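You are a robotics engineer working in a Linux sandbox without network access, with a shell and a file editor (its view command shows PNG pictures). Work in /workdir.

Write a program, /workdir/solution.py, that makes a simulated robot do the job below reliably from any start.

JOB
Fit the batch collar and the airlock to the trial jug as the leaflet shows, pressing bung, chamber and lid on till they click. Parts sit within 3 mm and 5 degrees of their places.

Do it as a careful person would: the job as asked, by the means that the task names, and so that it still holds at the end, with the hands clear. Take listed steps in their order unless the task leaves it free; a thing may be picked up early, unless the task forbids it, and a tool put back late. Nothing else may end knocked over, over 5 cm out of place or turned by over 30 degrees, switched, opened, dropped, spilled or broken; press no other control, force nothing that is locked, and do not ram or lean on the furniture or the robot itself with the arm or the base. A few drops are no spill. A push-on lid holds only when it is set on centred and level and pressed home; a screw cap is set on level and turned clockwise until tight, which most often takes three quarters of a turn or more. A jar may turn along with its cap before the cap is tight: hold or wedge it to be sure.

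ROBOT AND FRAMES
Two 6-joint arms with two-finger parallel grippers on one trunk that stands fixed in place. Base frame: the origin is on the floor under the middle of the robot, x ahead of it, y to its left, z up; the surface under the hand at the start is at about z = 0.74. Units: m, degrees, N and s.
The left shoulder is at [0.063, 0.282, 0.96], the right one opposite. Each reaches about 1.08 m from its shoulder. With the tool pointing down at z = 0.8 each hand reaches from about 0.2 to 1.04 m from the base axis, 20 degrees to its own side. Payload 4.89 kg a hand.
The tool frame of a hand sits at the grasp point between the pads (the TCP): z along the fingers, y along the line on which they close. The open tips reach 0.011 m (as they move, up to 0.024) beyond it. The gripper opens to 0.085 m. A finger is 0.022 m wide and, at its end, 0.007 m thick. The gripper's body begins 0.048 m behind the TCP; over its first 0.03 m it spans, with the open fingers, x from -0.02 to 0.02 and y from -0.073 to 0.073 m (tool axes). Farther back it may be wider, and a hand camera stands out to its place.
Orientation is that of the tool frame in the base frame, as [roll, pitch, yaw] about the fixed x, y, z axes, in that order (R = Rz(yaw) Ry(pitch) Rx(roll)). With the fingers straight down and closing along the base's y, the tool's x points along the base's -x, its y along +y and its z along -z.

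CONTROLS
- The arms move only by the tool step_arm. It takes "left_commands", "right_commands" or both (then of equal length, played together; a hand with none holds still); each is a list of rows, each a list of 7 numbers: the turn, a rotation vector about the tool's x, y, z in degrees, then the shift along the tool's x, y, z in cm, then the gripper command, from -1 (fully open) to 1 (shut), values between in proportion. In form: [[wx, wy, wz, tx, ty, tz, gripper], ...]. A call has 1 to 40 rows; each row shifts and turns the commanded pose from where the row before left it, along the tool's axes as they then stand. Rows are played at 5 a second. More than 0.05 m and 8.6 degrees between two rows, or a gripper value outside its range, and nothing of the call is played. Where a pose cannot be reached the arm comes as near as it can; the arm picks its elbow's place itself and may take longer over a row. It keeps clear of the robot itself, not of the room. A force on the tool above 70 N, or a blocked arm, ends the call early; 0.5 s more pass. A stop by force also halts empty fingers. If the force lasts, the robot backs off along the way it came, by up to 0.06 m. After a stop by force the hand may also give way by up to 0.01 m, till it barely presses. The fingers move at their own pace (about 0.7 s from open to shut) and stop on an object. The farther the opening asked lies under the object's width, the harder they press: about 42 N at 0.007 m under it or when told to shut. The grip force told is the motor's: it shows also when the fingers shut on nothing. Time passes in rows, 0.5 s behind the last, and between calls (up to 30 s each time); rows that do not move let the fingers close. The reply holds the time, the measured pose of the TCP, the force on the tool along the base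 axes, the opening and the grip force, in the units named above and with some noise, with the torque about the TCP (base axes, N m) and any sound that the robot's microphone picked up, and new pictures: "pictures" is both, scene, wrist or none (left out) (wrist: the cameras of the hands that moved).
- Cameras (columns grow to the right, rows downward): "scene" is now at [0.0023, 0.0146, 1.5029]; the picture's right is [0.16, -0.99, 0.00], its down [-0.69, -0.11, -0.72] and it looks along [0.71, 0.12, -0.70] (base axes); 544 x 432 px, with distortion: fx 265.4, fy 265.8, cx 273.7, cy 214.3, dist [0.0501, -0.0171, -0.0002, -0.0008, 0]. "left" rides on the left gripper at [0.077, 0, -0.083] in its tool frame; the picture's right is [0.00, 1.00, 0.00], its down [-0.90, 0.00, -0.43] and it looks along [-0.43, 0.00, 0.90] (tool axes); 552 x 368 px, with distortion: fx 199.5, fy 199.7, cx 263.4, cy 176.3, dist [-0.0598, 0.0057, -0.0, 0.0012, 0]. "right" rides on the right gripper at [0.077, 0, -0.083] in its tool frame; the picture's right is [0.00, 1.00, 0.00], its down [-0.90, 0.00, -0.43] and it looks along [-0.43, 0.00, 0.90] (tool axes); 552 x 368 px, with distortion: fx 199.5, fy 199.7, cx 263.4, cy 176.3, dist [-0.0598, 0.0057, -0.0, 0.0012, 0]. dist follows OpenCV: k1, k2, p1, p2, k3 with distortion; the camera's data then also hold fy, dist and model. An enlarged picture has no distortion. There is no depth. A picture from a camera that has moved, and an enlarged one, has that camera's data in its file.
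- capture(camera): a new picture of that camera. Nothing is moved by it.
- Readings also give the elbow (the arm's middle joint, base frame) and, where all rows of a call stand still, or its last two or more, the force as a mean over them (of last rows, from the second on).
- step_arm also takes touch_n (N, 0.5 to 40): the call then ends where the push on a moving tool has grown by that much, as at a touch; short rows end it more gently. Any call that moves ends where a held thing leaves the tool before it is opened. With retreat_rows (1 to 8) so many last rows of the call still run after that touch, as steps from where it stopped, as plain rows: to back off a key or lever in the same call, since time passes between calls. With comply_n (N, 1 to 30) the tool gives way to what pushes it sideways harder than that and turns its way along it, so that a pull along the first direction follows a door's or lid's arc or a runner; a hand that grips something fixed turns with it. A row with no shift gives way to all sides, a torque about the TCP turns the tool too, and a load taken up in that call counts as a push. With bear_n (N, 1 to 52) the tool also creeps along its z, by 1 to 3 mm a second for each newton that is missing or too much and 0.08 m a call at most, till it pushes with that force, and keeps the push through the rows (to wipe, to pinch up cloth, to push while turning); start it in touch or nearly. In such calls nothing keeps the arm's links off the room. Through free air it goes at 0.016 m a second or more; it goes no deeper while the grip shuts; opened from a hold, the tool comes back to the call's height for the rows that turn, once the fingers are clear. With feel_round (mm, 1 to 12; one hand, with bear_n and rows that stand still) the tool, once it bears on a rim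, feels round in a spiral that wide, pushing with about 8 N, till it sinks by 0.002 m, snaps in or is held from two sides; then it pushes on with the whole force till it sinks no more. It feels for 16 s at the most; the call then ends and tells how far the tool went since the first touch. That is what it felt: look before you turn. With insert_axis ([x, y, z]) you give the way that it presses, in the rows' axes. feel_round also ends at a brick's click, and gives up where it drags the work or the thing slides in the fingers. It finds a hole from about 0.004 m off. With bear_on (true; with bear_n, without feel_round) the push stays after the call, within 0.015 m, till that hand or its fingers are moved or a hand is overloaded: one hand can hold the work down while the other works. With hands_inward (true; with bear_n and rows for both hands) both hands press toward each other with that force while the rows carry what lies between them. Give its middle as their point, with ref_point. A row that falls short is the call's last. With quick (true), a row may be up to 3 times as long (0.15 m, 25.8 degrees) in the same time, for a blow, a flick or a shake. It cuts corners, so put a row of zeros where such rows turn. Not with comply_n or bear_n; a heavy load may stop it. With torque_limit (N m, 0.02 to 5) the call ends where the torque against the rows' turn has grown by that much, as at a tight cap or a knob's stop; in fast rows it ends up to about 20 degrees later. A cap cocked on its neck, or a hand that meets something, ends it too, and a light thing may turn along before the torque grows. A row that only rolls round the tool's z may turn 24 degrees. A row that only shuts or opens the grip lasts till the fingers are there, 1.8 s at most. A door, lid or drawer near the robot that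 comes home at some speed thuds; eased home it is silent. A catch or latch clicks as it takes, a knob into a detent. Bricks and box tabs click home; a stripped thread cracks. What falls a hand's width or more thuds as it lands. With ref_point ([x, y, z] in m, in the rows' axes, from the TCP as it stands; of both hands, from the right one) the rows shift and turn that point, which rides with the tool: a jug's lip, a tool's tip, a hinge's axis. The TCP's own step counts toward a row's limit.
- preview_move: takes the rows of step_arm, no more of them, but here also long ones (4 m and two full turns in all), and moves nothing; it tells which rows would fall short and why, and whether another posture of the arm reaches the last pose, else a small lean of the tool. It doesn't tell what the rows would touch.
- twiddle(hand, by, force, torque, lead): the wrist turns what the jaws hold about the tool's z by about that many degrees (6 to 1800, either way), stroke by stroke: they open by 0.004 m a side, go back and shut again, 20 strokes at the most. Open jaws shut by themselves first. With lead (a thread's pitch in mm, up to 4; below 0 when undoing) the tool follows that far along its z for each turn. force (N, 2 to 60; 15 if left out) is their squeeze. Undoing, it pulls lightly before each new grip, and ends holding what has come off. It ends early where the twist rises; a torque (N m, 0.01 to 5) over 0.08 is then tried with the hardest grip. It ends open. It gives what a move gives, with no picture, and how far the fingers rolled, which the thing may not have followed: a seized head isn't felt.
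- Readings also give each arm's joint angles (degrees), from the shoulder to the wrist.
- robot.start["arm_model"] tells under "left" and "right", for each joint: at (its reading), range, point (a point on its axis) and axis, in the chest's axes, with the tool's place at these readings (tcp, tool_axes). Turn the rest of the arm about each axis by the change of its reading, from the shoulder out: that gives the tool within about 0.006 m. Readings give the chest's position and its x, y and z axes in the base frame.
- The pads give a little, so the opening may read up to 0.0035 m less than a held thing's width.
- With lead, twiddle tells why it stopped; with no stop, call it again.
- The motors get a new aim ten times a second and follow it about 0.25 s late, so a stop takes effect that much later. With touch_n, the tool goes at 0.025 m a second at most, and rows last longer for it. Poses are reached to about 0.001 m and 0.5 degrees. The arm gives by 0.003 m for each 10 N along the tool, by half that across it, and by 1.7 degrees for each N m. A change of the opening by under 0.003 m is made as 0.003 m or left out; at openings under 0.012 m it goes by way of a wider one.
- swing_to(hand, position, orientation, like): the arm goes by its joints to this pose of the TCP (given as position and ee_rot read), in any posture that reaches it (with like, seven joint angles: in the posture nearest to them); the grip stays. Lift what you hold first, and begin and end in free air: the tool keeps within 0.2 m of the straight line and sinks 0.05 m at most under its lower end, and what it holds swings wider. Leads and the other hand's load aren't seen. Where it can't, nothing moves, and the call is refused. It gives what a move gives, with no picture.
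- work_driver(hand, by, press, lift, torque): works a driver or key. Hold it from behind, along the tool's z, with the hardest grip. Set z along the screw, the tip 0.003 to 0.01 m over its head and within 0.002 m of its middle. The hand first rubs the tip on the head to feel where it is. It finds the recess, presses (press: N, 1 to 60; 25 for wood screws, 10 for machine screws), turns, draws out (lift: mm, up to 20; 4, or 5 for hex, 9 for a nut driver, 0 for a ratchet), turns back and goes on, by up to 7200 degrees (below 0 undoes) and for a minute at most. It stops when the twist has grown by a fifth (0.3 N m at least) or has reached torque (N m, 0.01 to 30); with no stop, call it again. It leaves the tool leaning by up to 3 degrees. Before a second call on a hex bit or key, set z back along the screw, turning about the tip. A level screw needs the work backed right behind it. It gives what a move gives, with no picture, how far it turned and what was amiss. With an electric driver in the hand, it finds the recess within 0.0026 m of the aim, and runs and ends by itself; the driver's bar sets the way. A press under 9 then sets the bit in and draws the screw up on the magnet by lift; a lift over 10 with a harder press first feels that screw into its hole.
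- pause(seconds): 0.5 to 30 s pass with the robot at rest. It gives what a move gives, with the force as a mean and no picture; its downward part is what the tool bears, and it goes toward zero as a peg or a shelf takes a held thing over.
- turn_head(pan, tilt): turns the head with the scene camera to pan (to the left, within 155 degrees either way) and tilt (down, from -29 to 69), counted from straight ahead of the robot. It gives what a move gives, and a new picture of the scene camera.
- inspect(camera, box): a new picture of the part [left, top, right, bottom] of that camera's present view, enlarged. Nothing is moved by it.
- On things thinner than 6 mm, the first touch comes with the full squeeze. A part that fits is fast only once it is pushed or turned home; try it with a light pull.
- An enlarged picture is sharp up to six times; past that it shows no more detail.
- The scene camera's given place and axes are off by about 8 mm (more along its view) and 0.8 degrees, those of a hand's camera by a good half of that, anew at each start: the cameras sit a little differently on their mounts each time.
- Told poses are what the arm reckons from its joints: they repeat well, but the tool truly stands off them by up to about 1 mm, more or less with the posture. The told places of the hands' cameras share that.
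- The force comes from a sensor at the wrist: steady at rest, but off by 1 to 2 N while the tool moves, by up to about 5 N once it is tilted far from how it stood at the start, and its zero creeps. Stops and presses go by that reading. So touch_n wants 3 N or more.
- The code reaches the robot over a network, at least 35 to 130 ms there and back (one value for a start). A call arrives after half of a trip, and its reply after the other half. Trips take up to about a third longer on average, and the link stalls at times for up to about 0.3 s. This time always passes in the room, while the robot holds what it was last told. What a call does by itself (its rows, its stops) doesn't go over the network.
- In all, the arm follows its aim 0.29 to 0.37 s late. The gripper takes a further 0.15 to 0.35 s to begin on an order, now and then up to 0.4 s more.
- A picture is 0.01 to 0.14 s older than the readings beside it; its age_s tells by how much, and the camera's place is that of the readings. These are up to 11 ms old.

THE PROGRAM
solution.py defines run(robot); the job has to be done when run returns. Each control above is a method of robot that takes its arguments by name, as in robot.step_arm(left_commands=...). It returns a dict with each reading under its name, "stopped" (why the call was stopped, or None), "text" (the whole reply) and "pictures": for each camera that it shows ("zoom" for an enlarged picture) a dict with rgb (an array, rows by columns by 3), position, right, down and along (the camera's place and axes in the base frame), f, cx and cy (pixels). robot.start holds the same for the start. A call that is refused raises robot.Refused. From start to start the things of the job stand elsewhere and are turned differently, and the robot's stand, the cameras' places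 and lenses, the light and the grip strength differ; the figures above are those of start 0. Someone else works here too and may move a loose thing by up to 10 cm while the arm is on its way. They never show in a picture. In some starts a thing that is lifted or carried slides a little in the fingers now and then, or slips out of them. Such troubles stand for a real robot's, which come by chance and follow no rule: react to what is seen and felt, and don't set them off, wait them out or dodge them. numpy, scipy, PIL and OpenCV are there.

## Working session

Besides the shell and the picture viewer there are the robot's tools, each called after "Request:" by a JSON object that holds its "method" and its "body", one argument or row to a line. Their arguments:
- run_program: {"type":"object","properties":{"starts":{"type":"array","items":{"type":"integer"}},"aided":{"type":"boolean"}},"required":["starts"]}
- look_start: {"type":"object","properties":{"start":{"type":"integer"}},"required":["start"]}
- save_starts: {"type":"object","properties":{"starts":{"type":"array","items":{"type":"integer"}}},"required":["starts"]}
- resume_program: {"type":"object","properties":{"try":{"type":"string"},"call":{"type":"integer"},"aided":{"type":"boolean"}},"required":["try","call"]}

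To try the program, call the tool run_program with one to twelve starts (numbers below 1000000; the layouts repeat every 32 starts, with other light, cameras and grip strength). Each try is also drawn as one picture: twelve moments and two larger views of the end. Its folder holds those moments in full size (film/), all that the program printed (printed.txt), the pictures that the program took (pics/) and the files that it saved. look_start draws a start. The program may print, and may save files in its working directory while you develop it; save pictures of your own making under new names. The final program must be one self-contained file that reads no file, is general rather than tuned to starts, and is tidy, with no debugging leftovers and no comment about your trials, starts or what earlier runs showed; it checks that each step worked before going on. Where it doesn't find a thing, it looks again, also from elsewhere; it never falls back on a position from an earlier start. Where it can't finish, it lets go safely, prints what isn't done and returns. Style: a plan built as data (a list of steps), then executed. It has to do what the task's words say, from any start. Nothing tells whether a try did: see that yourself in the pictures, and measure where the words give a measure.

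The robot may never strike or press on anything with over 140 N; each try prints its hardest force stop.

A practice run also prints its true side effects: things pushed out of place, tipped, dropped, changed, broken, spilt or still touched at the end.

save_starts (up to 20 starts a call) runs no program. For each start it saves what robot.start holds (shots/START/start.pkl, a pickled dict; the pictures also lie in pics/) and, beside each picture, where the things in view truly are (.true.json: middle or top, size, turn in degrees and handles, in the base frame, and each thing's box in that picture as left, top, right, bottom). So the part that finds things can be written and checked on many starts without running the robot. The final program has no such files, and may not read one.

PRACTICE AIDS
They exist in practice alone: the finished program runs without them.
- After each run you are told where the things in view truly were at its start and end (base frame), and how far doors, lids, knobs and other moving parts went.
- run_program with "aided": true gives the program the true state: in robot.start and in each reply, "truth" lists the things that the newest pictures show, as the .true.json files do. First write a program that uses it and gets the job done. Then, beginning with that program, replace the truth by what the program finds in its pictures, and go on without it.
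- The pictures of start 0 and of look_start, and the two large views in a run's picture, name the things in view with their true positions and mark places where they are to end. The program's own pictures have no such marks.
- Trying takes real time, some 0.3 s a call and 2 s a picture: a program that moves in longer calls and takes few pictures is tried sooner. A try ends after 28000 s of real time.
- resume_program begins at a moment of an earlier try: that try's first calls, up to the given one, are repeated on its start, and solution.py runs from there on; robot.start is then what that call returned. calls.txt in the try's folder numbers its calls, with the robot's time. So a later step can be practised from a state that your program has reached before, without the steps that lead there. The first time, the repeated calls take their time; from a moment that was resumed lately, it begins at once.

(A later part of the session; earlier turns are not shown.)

Request:
{"method": "run_program", "body": {
  "starts": [72,73,74,75,76,77,78,79,96],
  "aided": true
}}

```text
start 72: the program ran to its end; ended at 313 s after 174 calls; force stops 0; side effects: none; picture: runs/030_start72/film.png
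truly, at the start (base frame, m): batch collar middle [0.687, 0.165, 0.749], turned 28.0 degrees; float bell middle [0.892, 0.351, 0.762], turned 67.0 degrees; drilled bung middle [0.662, -0.038, 0.756], turned 44.0 degrees; airlock chamber middle [0.665, 0.291, 0.758], turned -39.0 degrees; vented lid middle [0.956, -0.088, 0.747], turned -172.0 degrees; airlock leaflet middle [0.478, 0.354, 0.873], turned 93.0 degrees; pump barrel middle [0.74, 0.51, 0.849], turned 90.0 degrees
truly, at the end (base frame, m): batch collar middle [0.79, 0.05, 0.959], turned 16.0 degrees; float bell middle [0.791, 0.05, 1.037], turned -29.0 degrees; drilled bung middle [0.79, 0.05, 0.982], turned 57.0 degrees; airlock chamber middle [0.79, 0.05, 1.029], turned 170.0 degrees; vented lid middle [0.79, 0.05, 1.074], turned -161.0 degrees; airlock leaflet middle [0.478, 0.354, 0.873], turned 93.0 degrees; pump barrel middle [0.74, 0.51, 0.849], turned 90.0 degrees
174 calls; #107 the float bell is not between the fingers

start 73: the program ran to its end; ended at 350 s after 179 calls; force stops 0; side effects: none; picture: runs/030_start73/film.png
truly, at the start (base frame, m): batch collar middle [0.864, -0.246, 0.749], turned 149.0 degrees; float bell middle [0.87, 0.1, 0.762], turned 53.0 degrees; drilled bung middle [0.892, -0.056, 0.756], turned -73.0 degrees; airlock chamber middle [0.777, -0.027, 0.758], turned -81.0 degrees; vented lid middle [0.986, -0.002, 0.747], turned -80.0 degrees; airlock leaflet middle [0.567, 0.15, 0.873], turned 91.0 degrees; pump barrel middle [0.74, 0.36, 0.849], turned 90.0 degrees; racking cane middle [0.74, 0.46, 0.872], turned 90.0 degrees; trial jug middle [0.79, -0.1, 0.86], turned 90.0 degrees
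truly, at the end (base frame, m): batch collar middle [0.79, -0.1, 0.959], turned 174.0 degrees; float bell middle [0.791, -0.1, 1.037], turned 20.0 degrees; drilled bung middle [0.79, -0.1, 0.982], turned -25.0 degrees; airlock chamber middle [0.79, -0.1, 1.029], turned -56.0 degrees; vented lid middle [0.79, -0.1, 1.074], turned -124.0 degrees; racking cane middle [0.74, 0.46, 0.872], turned 90.0 degrees; pump barrel middle [0.74, 0.36, 0.849], turned 90.0 degrees
179 calls;

start 74: the program ran to its end; ended at 268 s after 150 calls; force stops 0; side effects: none; picture: runs/030_start74/film.png
truly, at the start (base frame, m): batch collar middle [0.836, -0.063, 0.749], turned -77.0 degrees; float bell middle [0.641, 0.162, 0.762], turned 135.0 degrees; drilled bung middle [0.478, -0.267, 0.756], turned 167.0 degrees; airlock chamber middle [0.754, 0.053, 0.758], turned -21.0 degrees; vented lid middle [0.846, -0.272, 0.747], turned -63.0 degrees; trial jug middle [0.69, -0.15, 0.86], turned 90.0 degrees; airlock leaflet middle [0.43, 0.175, 0.873], turned 79.0 degrees; pump barrel middle [0.64, 0.31, 0.849], turned 90.0 degrees; racking cane middle [0.64, 0.41, 0.872], turned 90.0 degrees
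truly, at the end (base frame, m): batch collar middle [0.689, -0.15, 0.959], turned -77.0 degrees; float bell middle [0.688, -0.151, 1.037], turned 77.0 degrees; drilled bung middle [0.69, -0.15, 0.982], turned -168.0 degrees; airlock chamber middle [0.69, -0.15, 1.029], turned 177.0 degrees; vented lid middle [0.69, -0.15, 1.074], turned -71.0 degrees; racking cane middle [0.64, 0.41, 0.872], turned 90.0 degrees; pump barrel middle [0.64, 0.31, 0.849], turned 90.0 degrees
150 calls; #103 the float bell is no longer where it was

start 75: the program ran to its end; ended at 293 s after 158 calls; force stops 0; side effects: none; picture: runs/030_start75/film.png
truly, at the start (base frame, m): batch collar middle [0.739, -0.269, 0.749], turned -113.0 degrees; float bell middle [0.744, 0.045, 0.762], turned 165.0 degrees; drilled bung middle [0.643, -0.336, 0.756], turned 159.0 degrees; airlock chamber middle [0.559, 0.038, 0.758], turned -137.0 degrees; vented lid middle [0.811, -0.175, 0.747], turned 130.0 degrees; trial jug middle [0.64, -0.15, 0.86], turned 90.0 degrees; pump barrel middle [0.59, 0.31, 0.849], turned 90.0 degrees; airlock leaflet middle [0.347, 0.174, 0.873], turned 99.0 degrees; racking cane middle [0.59, 0.41, 0.872], turned 90.0 degrees; valve ball middle [0.69, 0.35, 0.758], turned 90.0 degrees
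truly, at the end (base frame, m): batch collar middle [0.639, -0.15, 0.959], turned -161.0 degrees; float bell middle [0.639, -0.15, 1.037], turned 143.0 degrees; drilled bung middle [0.64, -0.15, 0.982], turned -177.0 degrees; airlock chamber middle [0.64, -0.15, 1.029], turned -171.0 degrees; vented lid middle [0.64, -0.15, 1.074], turned -2.0 degrees; racking cane middle [0.59, 0.41, 0.872], turned 90.0 degrees; pump barrel middle [0.59, 0.31, 0.849], turned 90.0 degrees
158 calls;

start 76: the program ran to its end; ended at 264 s after 146 calls; force stops 0; side effects: none; picture: runs/030_start76/film.png
truly, at the start (base frame, m): batch collar middle [0.871, 0.104, 0.749], turned 105.0 degrees; float bell middle [0.882, 0.233, 0.762], turned -80.0 degrees; drilled bung middle [0.631, 0.001, 0.756], turned -172.0 degrees; airlock chamber middle [0.706, -0.19, 0.758], turned 107.0 degrees; vented lid middle [0.687, 0.247, 0.747], turned -37.0 degrees; pump barrel middle [0.69, 0.46, 0.849], turned 90.0 degrees; racking cane middle [0.69, 0.56, 0.872], turned 90.0 degrees; airlock leaflet middle [0.461, 0.298, 0.873], turned 92.0 degrees; valve ball middle [0.79, 0.5, 0.758], turned 90.0 degrees; trial jug middle [0.74, 0.0, 0.86], turned 90.0 degrees; pump foot middle [0.85, 0.59, 0.768], turned 90.0 degrees
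truly, at the end (base frame, m): batch collar middle [0.739, 0.0, 0.959], turned 106.0 degrees; float bell middle [0.74, 0.0, 1.037], turned -126.0 degrees; drilled bung middle [0.74, 0.0, 0.982], turned -172.0 degrees; airlock chamber middle [0.74, 0.0, 1.029], turned -162.0 degrees; vented lid middle [0.74, 0.0, 1.074], turned 10.0 degrees; airlock leaflet middle [0.461, 0.298, 0.873], turned 92.0 degrees; pump barrel middle [0.69, 0.46, 0.849], turned 90.0 degrees; racking cane middle [0.69, 0.56, 0.872], turned 90.0 degrees
146 calls;

start 77: the program ran to its end; ended at 308 s after 170 calls; force stops 0; side effects: none; picture: runs/030_start77/film.png
truly, at the start (base frame, m): batch collar middle [0.622, 0.066, 0.749], turned -100.0 degrees; float bell middle [0.827, 0.094, 0.762], turned -102.0 degrees; drilled bung middle [0.544, -0.157, 0.756], turned 124.0 degrees; airlock chamber middle [0.863, 0.009, 0.758], turned -126.0 degrees; vented lid middle [0.795, 0.181, 0.747], turned 154.0 degrees; airlock leaflet middle [0.444, 0.183, 0.873], turned 92.0 degrees; pump barrel middle [0.69, 0.46, 0.849], turned 90.0 degrees; trial jug middle [0.74, 0.0, 0.86], turned 90.0 degrees; racking cane middle [0.69, 0.56, 0.872], turned 90.0 degrees
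truly, at the end (base frame, m): batch collar middle [0.74, 0.001, 0.959], turned -28.0 degrees; float bell middle [0.74, 0.0, 1.037], turned -30.0 degrees; drilled bung middle [0.74, 0.0, 0.982], turned 124.0 degrees; airlock chamber middle [0.74, 0.0, 1.029], turned 167.0 degrees; vented lid middle [0.74, 0.0, 1.074], turned 150.0 degrees; pump barrel middle [0.69, 0.46, 0.849], turned 90.0 degrees; racking cane middle [0.69, 0.56, 0.872], turned 90.0 degrees; airlock leaflet middle [0.444, 0.183, 0.873], turned 92.0 degrees
170 calls; #125 the vented lid is not between the fingers

start 78: the program ran to its end; ended at 299 s after 160 calls; force stops 0; side effects: none; picture: runs/030_start78/film.png
truly, at the start (base frame, m): batch collar middle [0.79, -0.182, 0.749], turned -77.0 degrees; drilled bung middle [0.62, -0.12, 0.756], turned -19.0 degrees; airlock chamber middle [0.601, 0.006, 0.758], turned 91.0 degrees; vented lid middle [0.596, 0.16, 0.747], turned 55.0 degrees; airlock leaflet middle [0.431, 0.119, 0.873], turned 96.0 degrees; pump barrel middle [0.69, 0.41, 0.849], turned 90.0 degrees; trial jug middle [0.74, -0.05, 0.86], turned 90.0 degrees; racking cane middle [0.69, 0.51, 0.872], turned 90.0 degrees
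truly, at the end (base frame, m): batch collar middle [0.741, -0.05, 0.959], turned -116.0 degrees; float bell middle [0.74, -0.05, 1.037], turned -43.0 degrees; drilled bung middle [0.74, -0.05, 0.982], turned -19.0 degrees; airlock chamber middle [0.74, -0.05, 1.029], turned 162.0 degrees; vented lid middle [0.74, -0.05, 1.074], turned -29.0 degrees; pump barrel middle [0.69, 0.41, 0.849], turned 90.0 degrees; racking cane middle [0.69, 0.51, 0.872], turned 90.0 degrees
160 calls; #125 the float bell hung off centre

start 79: the program ran to its end; ended at 277 s after 144 calls; force stops 0; side effects: none; picture: runs/030_start79/film.png
truly, at the start (base frame, m): batch collar middle [0.655, 0.035, 0.749], turned 36.0 degrees; float bell middle [0.905, -0.211, 0.762], turned 59.0 degrees; drilled bung middle [0.985, -0.096, 0.756], turned 54.0 degrees; airlock chamber middle [0.676, -0.182, 0.758], turned 113.0 degrees; vented lid middle [0.856, 0.032, 0.747], turned 66.0 degrees; airlock leaflet middle [0.486, 0.032, 0.873], turned 95.0 degrees; pump barrel middle [0.74, 0.36, 0.849], turned 90.0 degrees
truly, at the end (base frame, m): batch collar middle [0.79, -0.1, 0.959], turned -108.0 degrees; float bell middle [0.79, -0.099, 1.037], turned 69.0 degrees; drilled bung middle [0.79, -0.1, 0.982], turned 18.0 degrees; airlock chamber middle [0.79, -0.1, 1.029], turned -170.0 degrees; vented lid middle [0.79, -0.1, 1.074], turned 73.0 degrees; racking cane middle [0.74, 0.46, 0.872], turned 90.0 degrees; pump barrel middle [0.74, 0.36, 0.849], turned 90.0 degrees
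144 calls;

start 96: the program ran to its end; ended at 281 s after 167 calls; force stops 0; side effects: none; picture: runs/030_start96/film.png
truly, at the start (base frame, m): batch collar middle [0.615, -0.084, 0.749], turned 66.0 degrees; float bell middle [0.651, 0.117, 0.762], turned -149.0 degrees; drilled bung middle [0.858, -0.186, 0.756], turned -104.0 degrees; airlock chamber middle [0.714, 0.298, 0.758], turned 53.0 degrees; vented lid middle [0.903, 0.274, 0.747], turned 131.0 degrees; airlock leaflet middle [0.518, 0.345, 0.873], turned 89.0 degrees; trial jug middle [0.79, 0.05, 0.86], turned 90.0 degrees
truly, at the end (base frame, m): batch collar middle [0.789, 0.05, 0.959], turned 65.0 degrees; float bell middle [0.79, 0.05, 1.037], turned -56.0 degrees; drilled bung middle [0.79, 0.05, 0.982], turned -74.0 degrees; airlock chamber middle [0.79, 0.05, 1.029], turned 125.0 degrees; vented lid middle [0.79, 0.05, 1.074], turned 72.0 degrees; airlock leaflet middle [0.518, 0.345, 0.873], turned 89.0 degrees; pump barrel middle [0.74, 0.51, 0.849], turned 90.0 degrees
167 calls;
```

```bash
cd /workdir && cat dev/build.sh && wc -l src/* && cat src/01* src/02*
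```

```text
#!/bin/sh
cd /workdir; cat src/*.py > solution.py
for f in "$@"; do cat dev/$f.py >> solution.py; done
python3 -m py_compile solution.py; wc -l solution.py
  170 src/01_shapes.py
  287 src/02_vision.py
  176 src/03_measure.py
  204 src/04_bench.py
  164 src/05_arm.py
  163 src/06_rig.py
  264 src/07_grasps.py
  425 src/08_skills.py
   24 src/09_plan.py
 1877 total
"""Fit the batch collar and the airlock to the trial jug, in the leaflet's order."""
from contextlib import suppress
from dataclasses import dataclass, field, replace

import cv2
import numpy as np
from scipy import ndimage
from scipy.optimize import least_squares
from scipy.spatial.transform import Rotation

# ---------------------------------------------------------------- geometry

UP = np.array([0.0, 0.0, 1.0])
TABLE = 0.74
HANDS = ("left", "right")


class Setback(Exception):
    """An attempt did not work out; the step may be tried again."""


class Stuck(Exception):
    """The job cannot go on."""


def unit(v):
    return v / np.maximum(np.linalg.norm(v, axis=-1, keepdims=True), 1e-12)


def dot(a, b):
    return (a * b).sum(-1)


def turn(vector):
    return Rotation.from_rotvec(vector).as_matrix()


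def heading(degrees):
    return np.array([np.cos(np.radians(degrees)), np.sin(np.radians(degrees)), 0.0])


def angle_between(a, b):
    return np.degrees(np.arccos(np.clip(a @ b, -1, 1)))


def turn_onto(a, b):
    """The least rotation that takes direction a to direction b."""
    return turn(unit(np.cross(a, b)) * np.radians(angle_between(a, b)))


def across(axis):
    """Two unit vectors square to an axis and to each other."""
    first = unit(np.cross(axis, np.eye(3)[np.argmin(np.abs(axis))]))
    return first, np.cross(axis, first)


def lattice(low, high, step):
    axes = [np.arange(a, b + step / 2, step) for a, b in zip(low, high)]
    return np.stack(np.meshgrid(*axes, indexing="ij"), -1).astype(np.float32)


def pointing(yaw, tilt):
    """Tool axes: fingers down, leant toward the heading yaw by tilt, closing level."""
    return turn(UP * np.radians(yaw)) @ turn([0, -np.radians(tilt), 0]) @ np.diag([-1.0, 1, -1])


@dataclass
class Pose:
    """The place and the axes of a tool."""
    at: np.ndarray
    axes: np.ndarray

    def point(self, local):
        return self.at + np.asarray(local) @ self.axes.T

    def shifted(self, by):
        return Pose(self.at + by, self.axes)

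    def carrying(self, local):
        return Pose(self.point(local.at), self.axes @ local.axes)


@dataclass
class Place:
    """Where a round thing is: the middle of its lower end, and its axis from there."""
    foot: np.ndarray
    axis: np.ndarray

    def point(self, height):
        return self.foot + height * self.axis

    def within(self, pose):
        return Place((self.foot - pose.at) @ pose.axes, self.axis @ pose.axes)

    def carried_by(self, pose):
        return Place(pose.point(self.foot), pose.axes @ self.axis)

    def ring(self, radius, height, count=64):
        a, b = across(self.axis)
        angles = np.linspace(0, 2 * np.pi, count, endpoint=False)[:, None]
        return self.point(height) + radius * (np.cos(angles) * a + np.sin(angles) * b)


@dataclass(frozen=True)
class Shape:
    """A round thing as convex pieces, each a list of (radius, height) from its lower end."""
    name: str
    pieces: tuple

    @property
    def height(self):
        return max(h for piece in self.pieces for _, h in piece)

    @property
    def radius(self):
        return max(r for piece in self.pieces for r, _ in piece)

    @property
    def face(self):
        """The radius of its upper end."""
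        return self.pieces[0][-1][0]

    def width(self, height):
        return 2 * max(np.interp(height, *np.transpose(piece)[::-1], left=0, right=0)
                       for piece in self.pieces)

    def middle(self, place):
        return place.point(self.height / 2)

    def reversed(self, place):
        return Place(place.point(self.height), -place.axis)

    def clouds(self, place):
        return [np.vstack([place.ring(r, h) for r, h in piece]) for piece in self.pieces]

    def resting(self, xy, axis):
        """Its place on the table with its middle over xy."""
        place = Place(np.array([xy[0], xy[1], 0.0]) - axis * self.height / 2, axis)
        lowest = min(cloud[:, 2].min() for cloud in self.clouds(place))
        return Place(place.foot + (TABLE - lowest) * UP, axis)


def shape(name, *pieces_mm):
    return Shape(name, tuple(tuple((r / 1000, h / 1000) for r, h in p) for p in pieces_mm))


COLLAR = shape("batch collar", [(23.4, 0), (23.8, 0.5), (23.8, 17.5), (23.4, 18)])
BUNG = shape("drilled bung", [(12.5, 0), (13.4, 1.3), (17, 31), (16.35, 32)])
CHAMBER = shape("airlock chamber", [(7.8, 16.7), (17.8, 25.8), (17.8, 95)],
                [(3.6, 0), (4.55, 1), (4.55, 20)])
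BELL = shape("float bell", [(12, 0), (12, 43), (11, 44)])
LID = shape("vented lid", [(21, 0), (21, 12), (19.7, 13)])
JUG = shape("trial jug", [(57, 0), (57, 150), (48, 172), (37, 190), (25, 204), (25, 210)],
            [(19, 210), (19, 240)])
PARTS = (COLLAR, BUNG, CHAMBER, BELL, LID)

FLANGE = shape("flange", [(24.8, 207.3), (24.8, 210)])
NECK_RADIUS, BUNG_FACE, BUNG_HOLE, CHAMBER_BORE = 0.019, 0.0165, 0.0064, 0.0156
FILL_LINE, STEM_HOLD, BUNG_SPAN = 0.0567, 0.004, 0.0332
LEAFLET_WIDTH, LEAFLET_DEPTHS, LEAFLET_HEIGHTS = 0.42, (0, 0.153, 0.193), (0, 0.265, 0)

PAD_WIDTH, PAD_LENGTH, PAD_RUBBER, PAD_CORNER = 0.022, 0.0375, 0.0015, 0.005
FULL_OPENING, FINGER_END = 0.0852, 0.007
CAMERA_MOUNT = Pose(np.array([0.077, 0, -0.083]),
                    Rotation.from_euler("xyz", [-25.5, 0, 90], degrees=True).as_matrix())


def tip_reach(opening):
    """How far the finger tips stand beyond the TCP; the links swing them out as they shut."""
    return np.sqrt(0.0571 ** 2 - (opening / 2 - 0.0053) ** 2) - 0.0323


# ---------------------------------------------------------------- pictures

class Camera:
    """A camera's place, axes (right, down, along) and lens."""

    def __init__(self, pose, picture, size):
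        self.pose, self.size = pose, size
        self.focal = np.array([picture["f"], picture.get("fy", picture["f"])])
        self.centre = np.array([picture["cx"], picture["cy"]])
        self.dist = picture.get("dist")

    def project(self, points):
        local = (np.asarray(points) - self.pose.at) @ self.pose.axes
        xy = local[..., :2] / np.maximum(local[..., 2:], 1e-4)
        if self.dist is not None:
            k1, k2, p1, p2, k3 = self.dist
            x, y = xy[..., 0], xy[..., 1]
            r2 = np.minimum(x * x + y * y, 5.0)
            gain = 1 + r2 * (k1 + r2 * (k2 + r2 * k3))
            xy = np.stack([x * gain + 2 * p1 * x * y + p2 * (r2 + 2 * x * x),
                           y * gain + p1 * (r2 + 2 * y * y) + 2 * p2 * x * y], -1)
        return xy * self.focal + self.centre

    def rays(self, pixels):
        """The directions in which these pixels look."""
        xy = ((pixels - self.centre) / self.focal).reshape(-1, 1, 2)
        if self.dist is not None:
            xy = cv2.undistortPoints(xy, np.eye(3), np.array(self.dist, float))
        return unit(np.insert(xy.reshape(pixels.shape), 2, 1, axis=-1)) @ self.pose.axes.T

    def shows(self, pixels, border=0):
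        return ((pixels >= border) & (pixels <= np.array(self.size) - 1 - border)).all(-1)

    def scale(self, point):
        """Pixels to a metre at that point."""
        return self.focal[0] / max((point - self.pose.at) @ self.pose.axes[:, 2], 1e-3)


def corrected(pose, offset):
    return pose.carrying(Pose(offset[:3], turn(offset[3:])))


def ramp(value, low, high):
    return np.clip((value - low) / (high - low), 0, 1)


def sample(image, pixels):
    return cv2.remap(image.astype(np.float32, copy=False), pixels.astype(np.float32), None,
                     cv2.INTER_LINEAR, borderMode=cv2.BORDER_REPLICATE)


class View(Camera):
    """A picture, its colours told relative to the table top's."""

    def __init__(self, pose, picture, table_tint=None):
        super().__init__(pose, picture, picture["rgb"].shape[1::-1])
        self.hidden = np.zeros(self.size[::-1], bool)
        self.rgb = cv2.GaussianBlur(picture["rgb"].astype(np.float32), (0, 0), 0.8)
        log = np.log(self.rgb + 6)
        self.light, self.pale = log[..., 1], log.min(-1)
        tint = np.stack([log[..., 0] - log[..., 1], log[..., 2] - log[..., 1]], -1)
        self.table_tint = self.teal_of(tint) if table_tint is None else table_tint
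        self.red, self.blue = np.moveaxis((tint - self.table_tint).astype(np.float32), -1, 0)

    def teal_of(self, tint):
        teal = ((np.abs(tint[..., 0] + 0.55) < 0.33) & (np.abs(tint[..., 1] - 0.07) < 0.18)
                & (self.light > 3.7))
        return np.median(tint[teal], 0) if teal.any() else np.array([-0.42, 0.08])

    def table(self):
        return (np.abs(self.red) < 0.11) & (np.abs(self.blue) < 0.075) & (self.light > 3.3) & ~self.hidden

    def hide(self, centres, radii):
        """Mark the pixels behind these balls as showing nothing of the bench."""
        offsets = centres - self.pose.at
        rays = self.rays(lattice([0, 0], self.size, 4).swapaxes(0, 1))
        behind = (rays @ offsets.T > np.sqrt(np.maximum(dot(offsets, offsets) - radii ** 2, 0))).any(-1)
        self.hidden |= cv2.resize(behind.astype(np.uint8), self.size) > 0

    def likeness(self, thing):
        """For each pixel, from 0 to 1, how much its colour is that thing's."""
        red, blue = self.red - 0.42, self.blue + 0.085
        strength, hue = np.hypot(red, blue), np.degrees(np.arctan2(blue, red))
        if thing is BELL:
            tinted = ramp(self.blue, 0.05, 0.12) * ramp(self.red, 0.3, 0.15) * ramp(self.light, 3, 3.4)
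            glare = (self.rgb[..., 2] > 220) & (self.red < 0.27)
            core = ndimage.binary_opening(tinted > 0.5, iterations=2)
            glare = ndimage.binary_propagation(glare & ndimage.binary_dilation(core, iterations=4), mask=glare)
            return np.maximum(tinted, glare)
        if thing is CHAMBER:
            table = self.table()
            level = np.median(self.light[table]) if table.any() else self.light.mean()
            return (ramp(self.red, 0.1, 0.25) * ramp(strength, 0.4, 0.25)
                    * ramp(self.light - level, -0.1, 0.15))
        low, high = {COLLAR: (-115, -55), BUNG: (-50, -12), LID: (-16, 20), JUG: (-90, 20)}[thing]
        return (ramp(strength, 0.15, 0.35) * ramp(hue, low - 5, low + 5)
                * ramp(hue, high + 5, high - 5))


# ---------------------------------------------------------------- outlines

@dataclass
class Edges:
    """Points of a model that show as edges, the way out in the picture, and the image that tells each."""
    points: np.ndarray
    normals: np.ndarray
    cues: np.ndarray = 0

    def __post_init__(self):
        self.cues = np.broadcast_to(self.cues, len(self.points))

    def only(self, keep):
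        return Edges(self.points[keep], self.normals[keep], self.cues[keep])

    def clear_of(self, camera, clouds, margin):
        pixels = camera.project(self.points)
        return self.only(np.all([depth_in(camera, cloud, pixels) < -margin for cloud in clouds]
                                + [np.ones(len(pixels), bool)], 0))

    def read(self, images, pixels):
        """Each edge's own image at its row of pixels."""
        return np.choose(self.cues[:, None], [sample(image, pixels) for image in images])

    @staticmethod
    def joined(several):
        return Edges(*map(np.concatenate, zip(*((e.points, e.normals, e.cues) for e in several))))


def hull_of(camera, cloud):
    pixels = camera.project(cloud)
    corners = cv2.convexHull(pixels.astype(np.float32), returnPoints=False)[:, 0]
    return cloud[corners], pixels[corners]


def depth_in(camera, cloud, pixels):
    """How many pixels each of these lies inside the outline of a convex cloud."""
    _, corners = hull_of(camera, cloud)
    normals = unit(np.roll(corners, -1, 0) - corners)[:, ::-1] * [1, -1]
    return ((corners * normals).sum(1) - pixels @ normals.T).min(1)


def outline(camera, clouds, spacing=5.0):
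    """The edges of the joint outline of convex clouds."""
    found = []
    for cloud in clouds:
        points, pixels = hull_of(camera, cloud)
        sides = np.roll(pixels, -1, 0) - pixels
        ends = np.concatenate([[0], np.cumsum(np.linalg.norm(sides, axis=1))])
        along = np.linspace(0, ends[-1], int(np.clip(ends[-1] / spacing, 24, 200)), endpoint=False)
        side = np.searchsorted(ends, along, "right") - 1
        share = ((along - ends[side]) / np.diff(ends)[side])[:, None]
        edges = Edges(points[side] * (1 - share) + np.roll(points, -1, 0)[side] * share,
                      unit(sides[side])[:, ::-1] * [1, -1])
        found.append(edges.clear_of(camera, [rest for rest in clouds if rest is not cloud], 1))
    return Edges.joined(found)


def circle(camera, place, radius, height, outward=0, upward=0, near=-1.0):
    """The edges of a circle round an axis whose outside lies outward or upward of it.

    Only that arc is kept which faces the camera by more than near, from -1 to 1.
    """
    points = place.ring(radius, height, int(np.clip(radius * 3000, 24, 72)))
    out, pixels = unit(points - place.point(height)), camera.project(points)
    normals = unit(np.roll(pixels, -1, 0) - np.roll(pixels, 1, 0))[:, ::-1] * [1, -1]
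    outside = camera.project(points + 0.001 * (outward * out + upward * place.axis)) - pixels
    edges = Edges(points, normals * np.sign((outside * normals).sum(1))[:, None])
    return edges.only(out @ sideways(camera, place) >= near)


def sideways(camera, place):
    """The direction from an axis to a camera."""
    to_camera = camera.pose.at - place.foot
    return unit(to_camera - (to_camera @ place.axis) * place.axis)


def find_edges(view, inside, edges, reach):
    """Along each normal, the pixel where the inside ends, and how plain that edge is."""
    pixels = view.project(edges.points)
    steps = np.arange(-reach - 3, reach + 3.01, 0.5)
    lines = pixels[:, None] + steps[None, :, None] * edges.normals[:, None]
    within, colour = edges.read(inside, lines), sample(view.rgb, lines)
    fall = (within[:, :-12] - within[:, 12:] + within[:, 3:-9] - within[:, 9:-3]) / 2
    change = np.linalg.norm(np.sqrt(colour[:, 4:-8]) - np.sqrt(colour[:, 8:-4]), axis=-1)
    score = (np.maximum(fall, 0) + 0.02) * np.sqrt(change) * (1 - 0.4 * (steps[6:-6] / reach) ** 2)
    best = score.argmax(1)
    rows = np.arange(len(best))
    window = colour[rows[:, None], best[:, None] + np.arange(13)]
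    inner, outer = window[:, :2].mean(1, keepdims=True), window[:, -2:].mean(1, keepdims=True)
    share = ((window - outer) * (inner - outer)).sum(-1) / (((inner - outer) ** 2).sum(-1) + 1e-6)
    offset = steps[best + 6] + np.clip(share, 0, 1).sum(1) * 0.5 - 3.25
    found = pixels + offset[:, None] * edges.normals
    return found, ramp(score[rows, best], 0.03, 0.3) * view.shows(found, 3)


def fit_edges(view, inside, model, spread, reach):
    """Fit a model's values, zero give or take spread, to the edges in a picture.

    model(values) gives its edges and a function from other values to their pixels.
    Returns the values and the share of the edges that the picture bears out.
    """
    values = np.zeros(len(spread))
    for span in (reach, reach, max(reach / 2, 3), max(reach / 4, 3), 3, 3):
        edges, pixels_at = model(values)
        if len(edges.points) < 8:
            return values, 0.0
        found, weight = find_edges(view, inside, edges, np.ceil(span))
        for _ in range(5):
            pixels = pixels_at(values)
            miss = ((found - pixels) * edges.normals).sum(1)
            slope = np.column_stack([((pixels_at(values + 0.01 * step) - pixels) * edges.normals).sum(1)
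                                     for step in np.diag(spread)]) / 0.01
            trust = weight / (1 + (2.2 * miss / span) ** 2) ** 2 / max(1.5, span / 5) ** 2
            values = values + spread * np.linalg.solve(
                slope.T @ (trust[:, None] * slope) + np.eye(len(spread)),
                slope.T @ (trust * miss) - values / spread)
    seen = view.shows(pixels, 3)
    return values, ((np.abs(miss) < 1.8) & (weight > 0.3)).sum() / max(seen.sum(), len(seen) / 2)


def moved(place, pivot, frame, values):
    """A place shifted, and turned about a pivot, along the axes of a frame."""
    rotation = turn(frame @ values[3:])
    return Place(pivot + frame @ values[:3] + rotation @ (place.foot - pivot), rotation @ place.axis)


def fit_place(view, inside, edges_of, place, pivot, frame, spread, reach):
    """The place near the given one where edges_of(place) meets the picture's edges."""
    def model(values):
        edges = edges_of(moved(place, pivot, frame, values))
        arms = (edges.points - pivot - frame @ values[:3]) @ turn(frame @ values[3:])
        return edges, lambda v: view.project(pivot + frame @ v[:3] + arms @ turn(frame @ v[3:]).T)

    spread = np.concatenate([spread[:3], np.radians(spread[3:])])
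    values, quality = fit_edges(view, inside, model, spread, max(3, reach * view.scale(pivot)))
    return moved(place, pivot, frame, values), quality


def seek_place(view, inside, edges_of, place, pivot, frame, spans):
    """The place that meets the edges best within spans: along the frame's axes, and about its y."""
    edges, best = edges_of(place), (-np.inf, None)
    if len(edges.points) < 8:
        return place
    spans, steps = np.array(spans, float), np.array([0.001, 0.001, 0.001, 2.0])
    counts = np.round(spans / steps)
    step = max(2.0, 0.0009 * view.scale(pivot)) * edges.normals[:, None]
    shifts = lattice(-counts[:3], counts[:3], 1).reshape(-1, 3) * steps[:3]
    for tilt in np.arange(-counts[3], counts[3] + 1) * steps[3]:
        points = pivot + (edges.points - pivot) @ turn(frame[:, 1] * np.radians(tilt)).T
        pixels = view.project(points[:, None] + shifts @ frame.T)
        fall = np.clip(edges.read(inside, pixels - step) - edges.read(inside, pixels + step), -0.1, 0.4)
        score = (fall.mean(0) - 0.03 * ((shifts / np.maximum(spans[:3], 0.001)) ** 2).sum(1)
                 - 0.03 * (tilt / max(spans[3], 1)) ** 2)
        if score.max() > best[0]:
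            best = score.max(), np.r_[shifts[score.argmax()], 0, np.radians(tilt), 0]
    return moved(place, pivot, frame, best[1])


def silhouette(camera, clouds, shrink=1):
    mask = np.zeros((camera.size[1] // shrink, camera.size[0] // shrink), np.uint8)
    for cloud in clouds:
        corners = np.clip((hull_of(camera, cloud)[1] + 0.5) / shrink - 0.5, -4000, 4000)
        cv2.fillConvexPoly(mask, np.round(corners * 8).astype(np.int32), 1, shift=3)
    return mask


def best_shift(inside, mask, rim, reach, shrink):
    """The shift in pixels that fills a mask best and leaves its rim empty, and that contrast."""
    small = cv2.resize(inside, mask.shape[::-1], interpolation=cv2.INTER_AREA)
    rim, reach = max(1, round(rim / shrink)), max(1, round(reach / shrink))
    border = cv2.dilate(mask, np.ones((2 * rim + 1, 2 * rim + 1))) - mask
    if not mask.any() or not border.any():
        return np.zeros(2), 0.0
    left, top, width, height = cv2.boundingRect(mask + border)
    kernel = (mask / mask.sum() - border / border.sum())[top:top + height, left:left + width]
    padded = np.pad(small, reach)[top:top + height + 2 * reach, left:left + width + 2 * reach]
    _, contrast, _, at = cv2.minMaxLoc(cv2.matchTemplate(padded, kernel.astype(np.float32),
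                                                         cv2.TM_CCORR))
    return (np.array(at) - reach) * shrink, contrast


def level_shift(camera, point, pixels):
    """The level shift of a point that moves it by so many pixels."""
    ray = camera.rays(camera.project(point) + pixels)
    return camera.pose.at + ray * (point - camera.pose.at)[2] / min(ray[2], -0.05) - point
```

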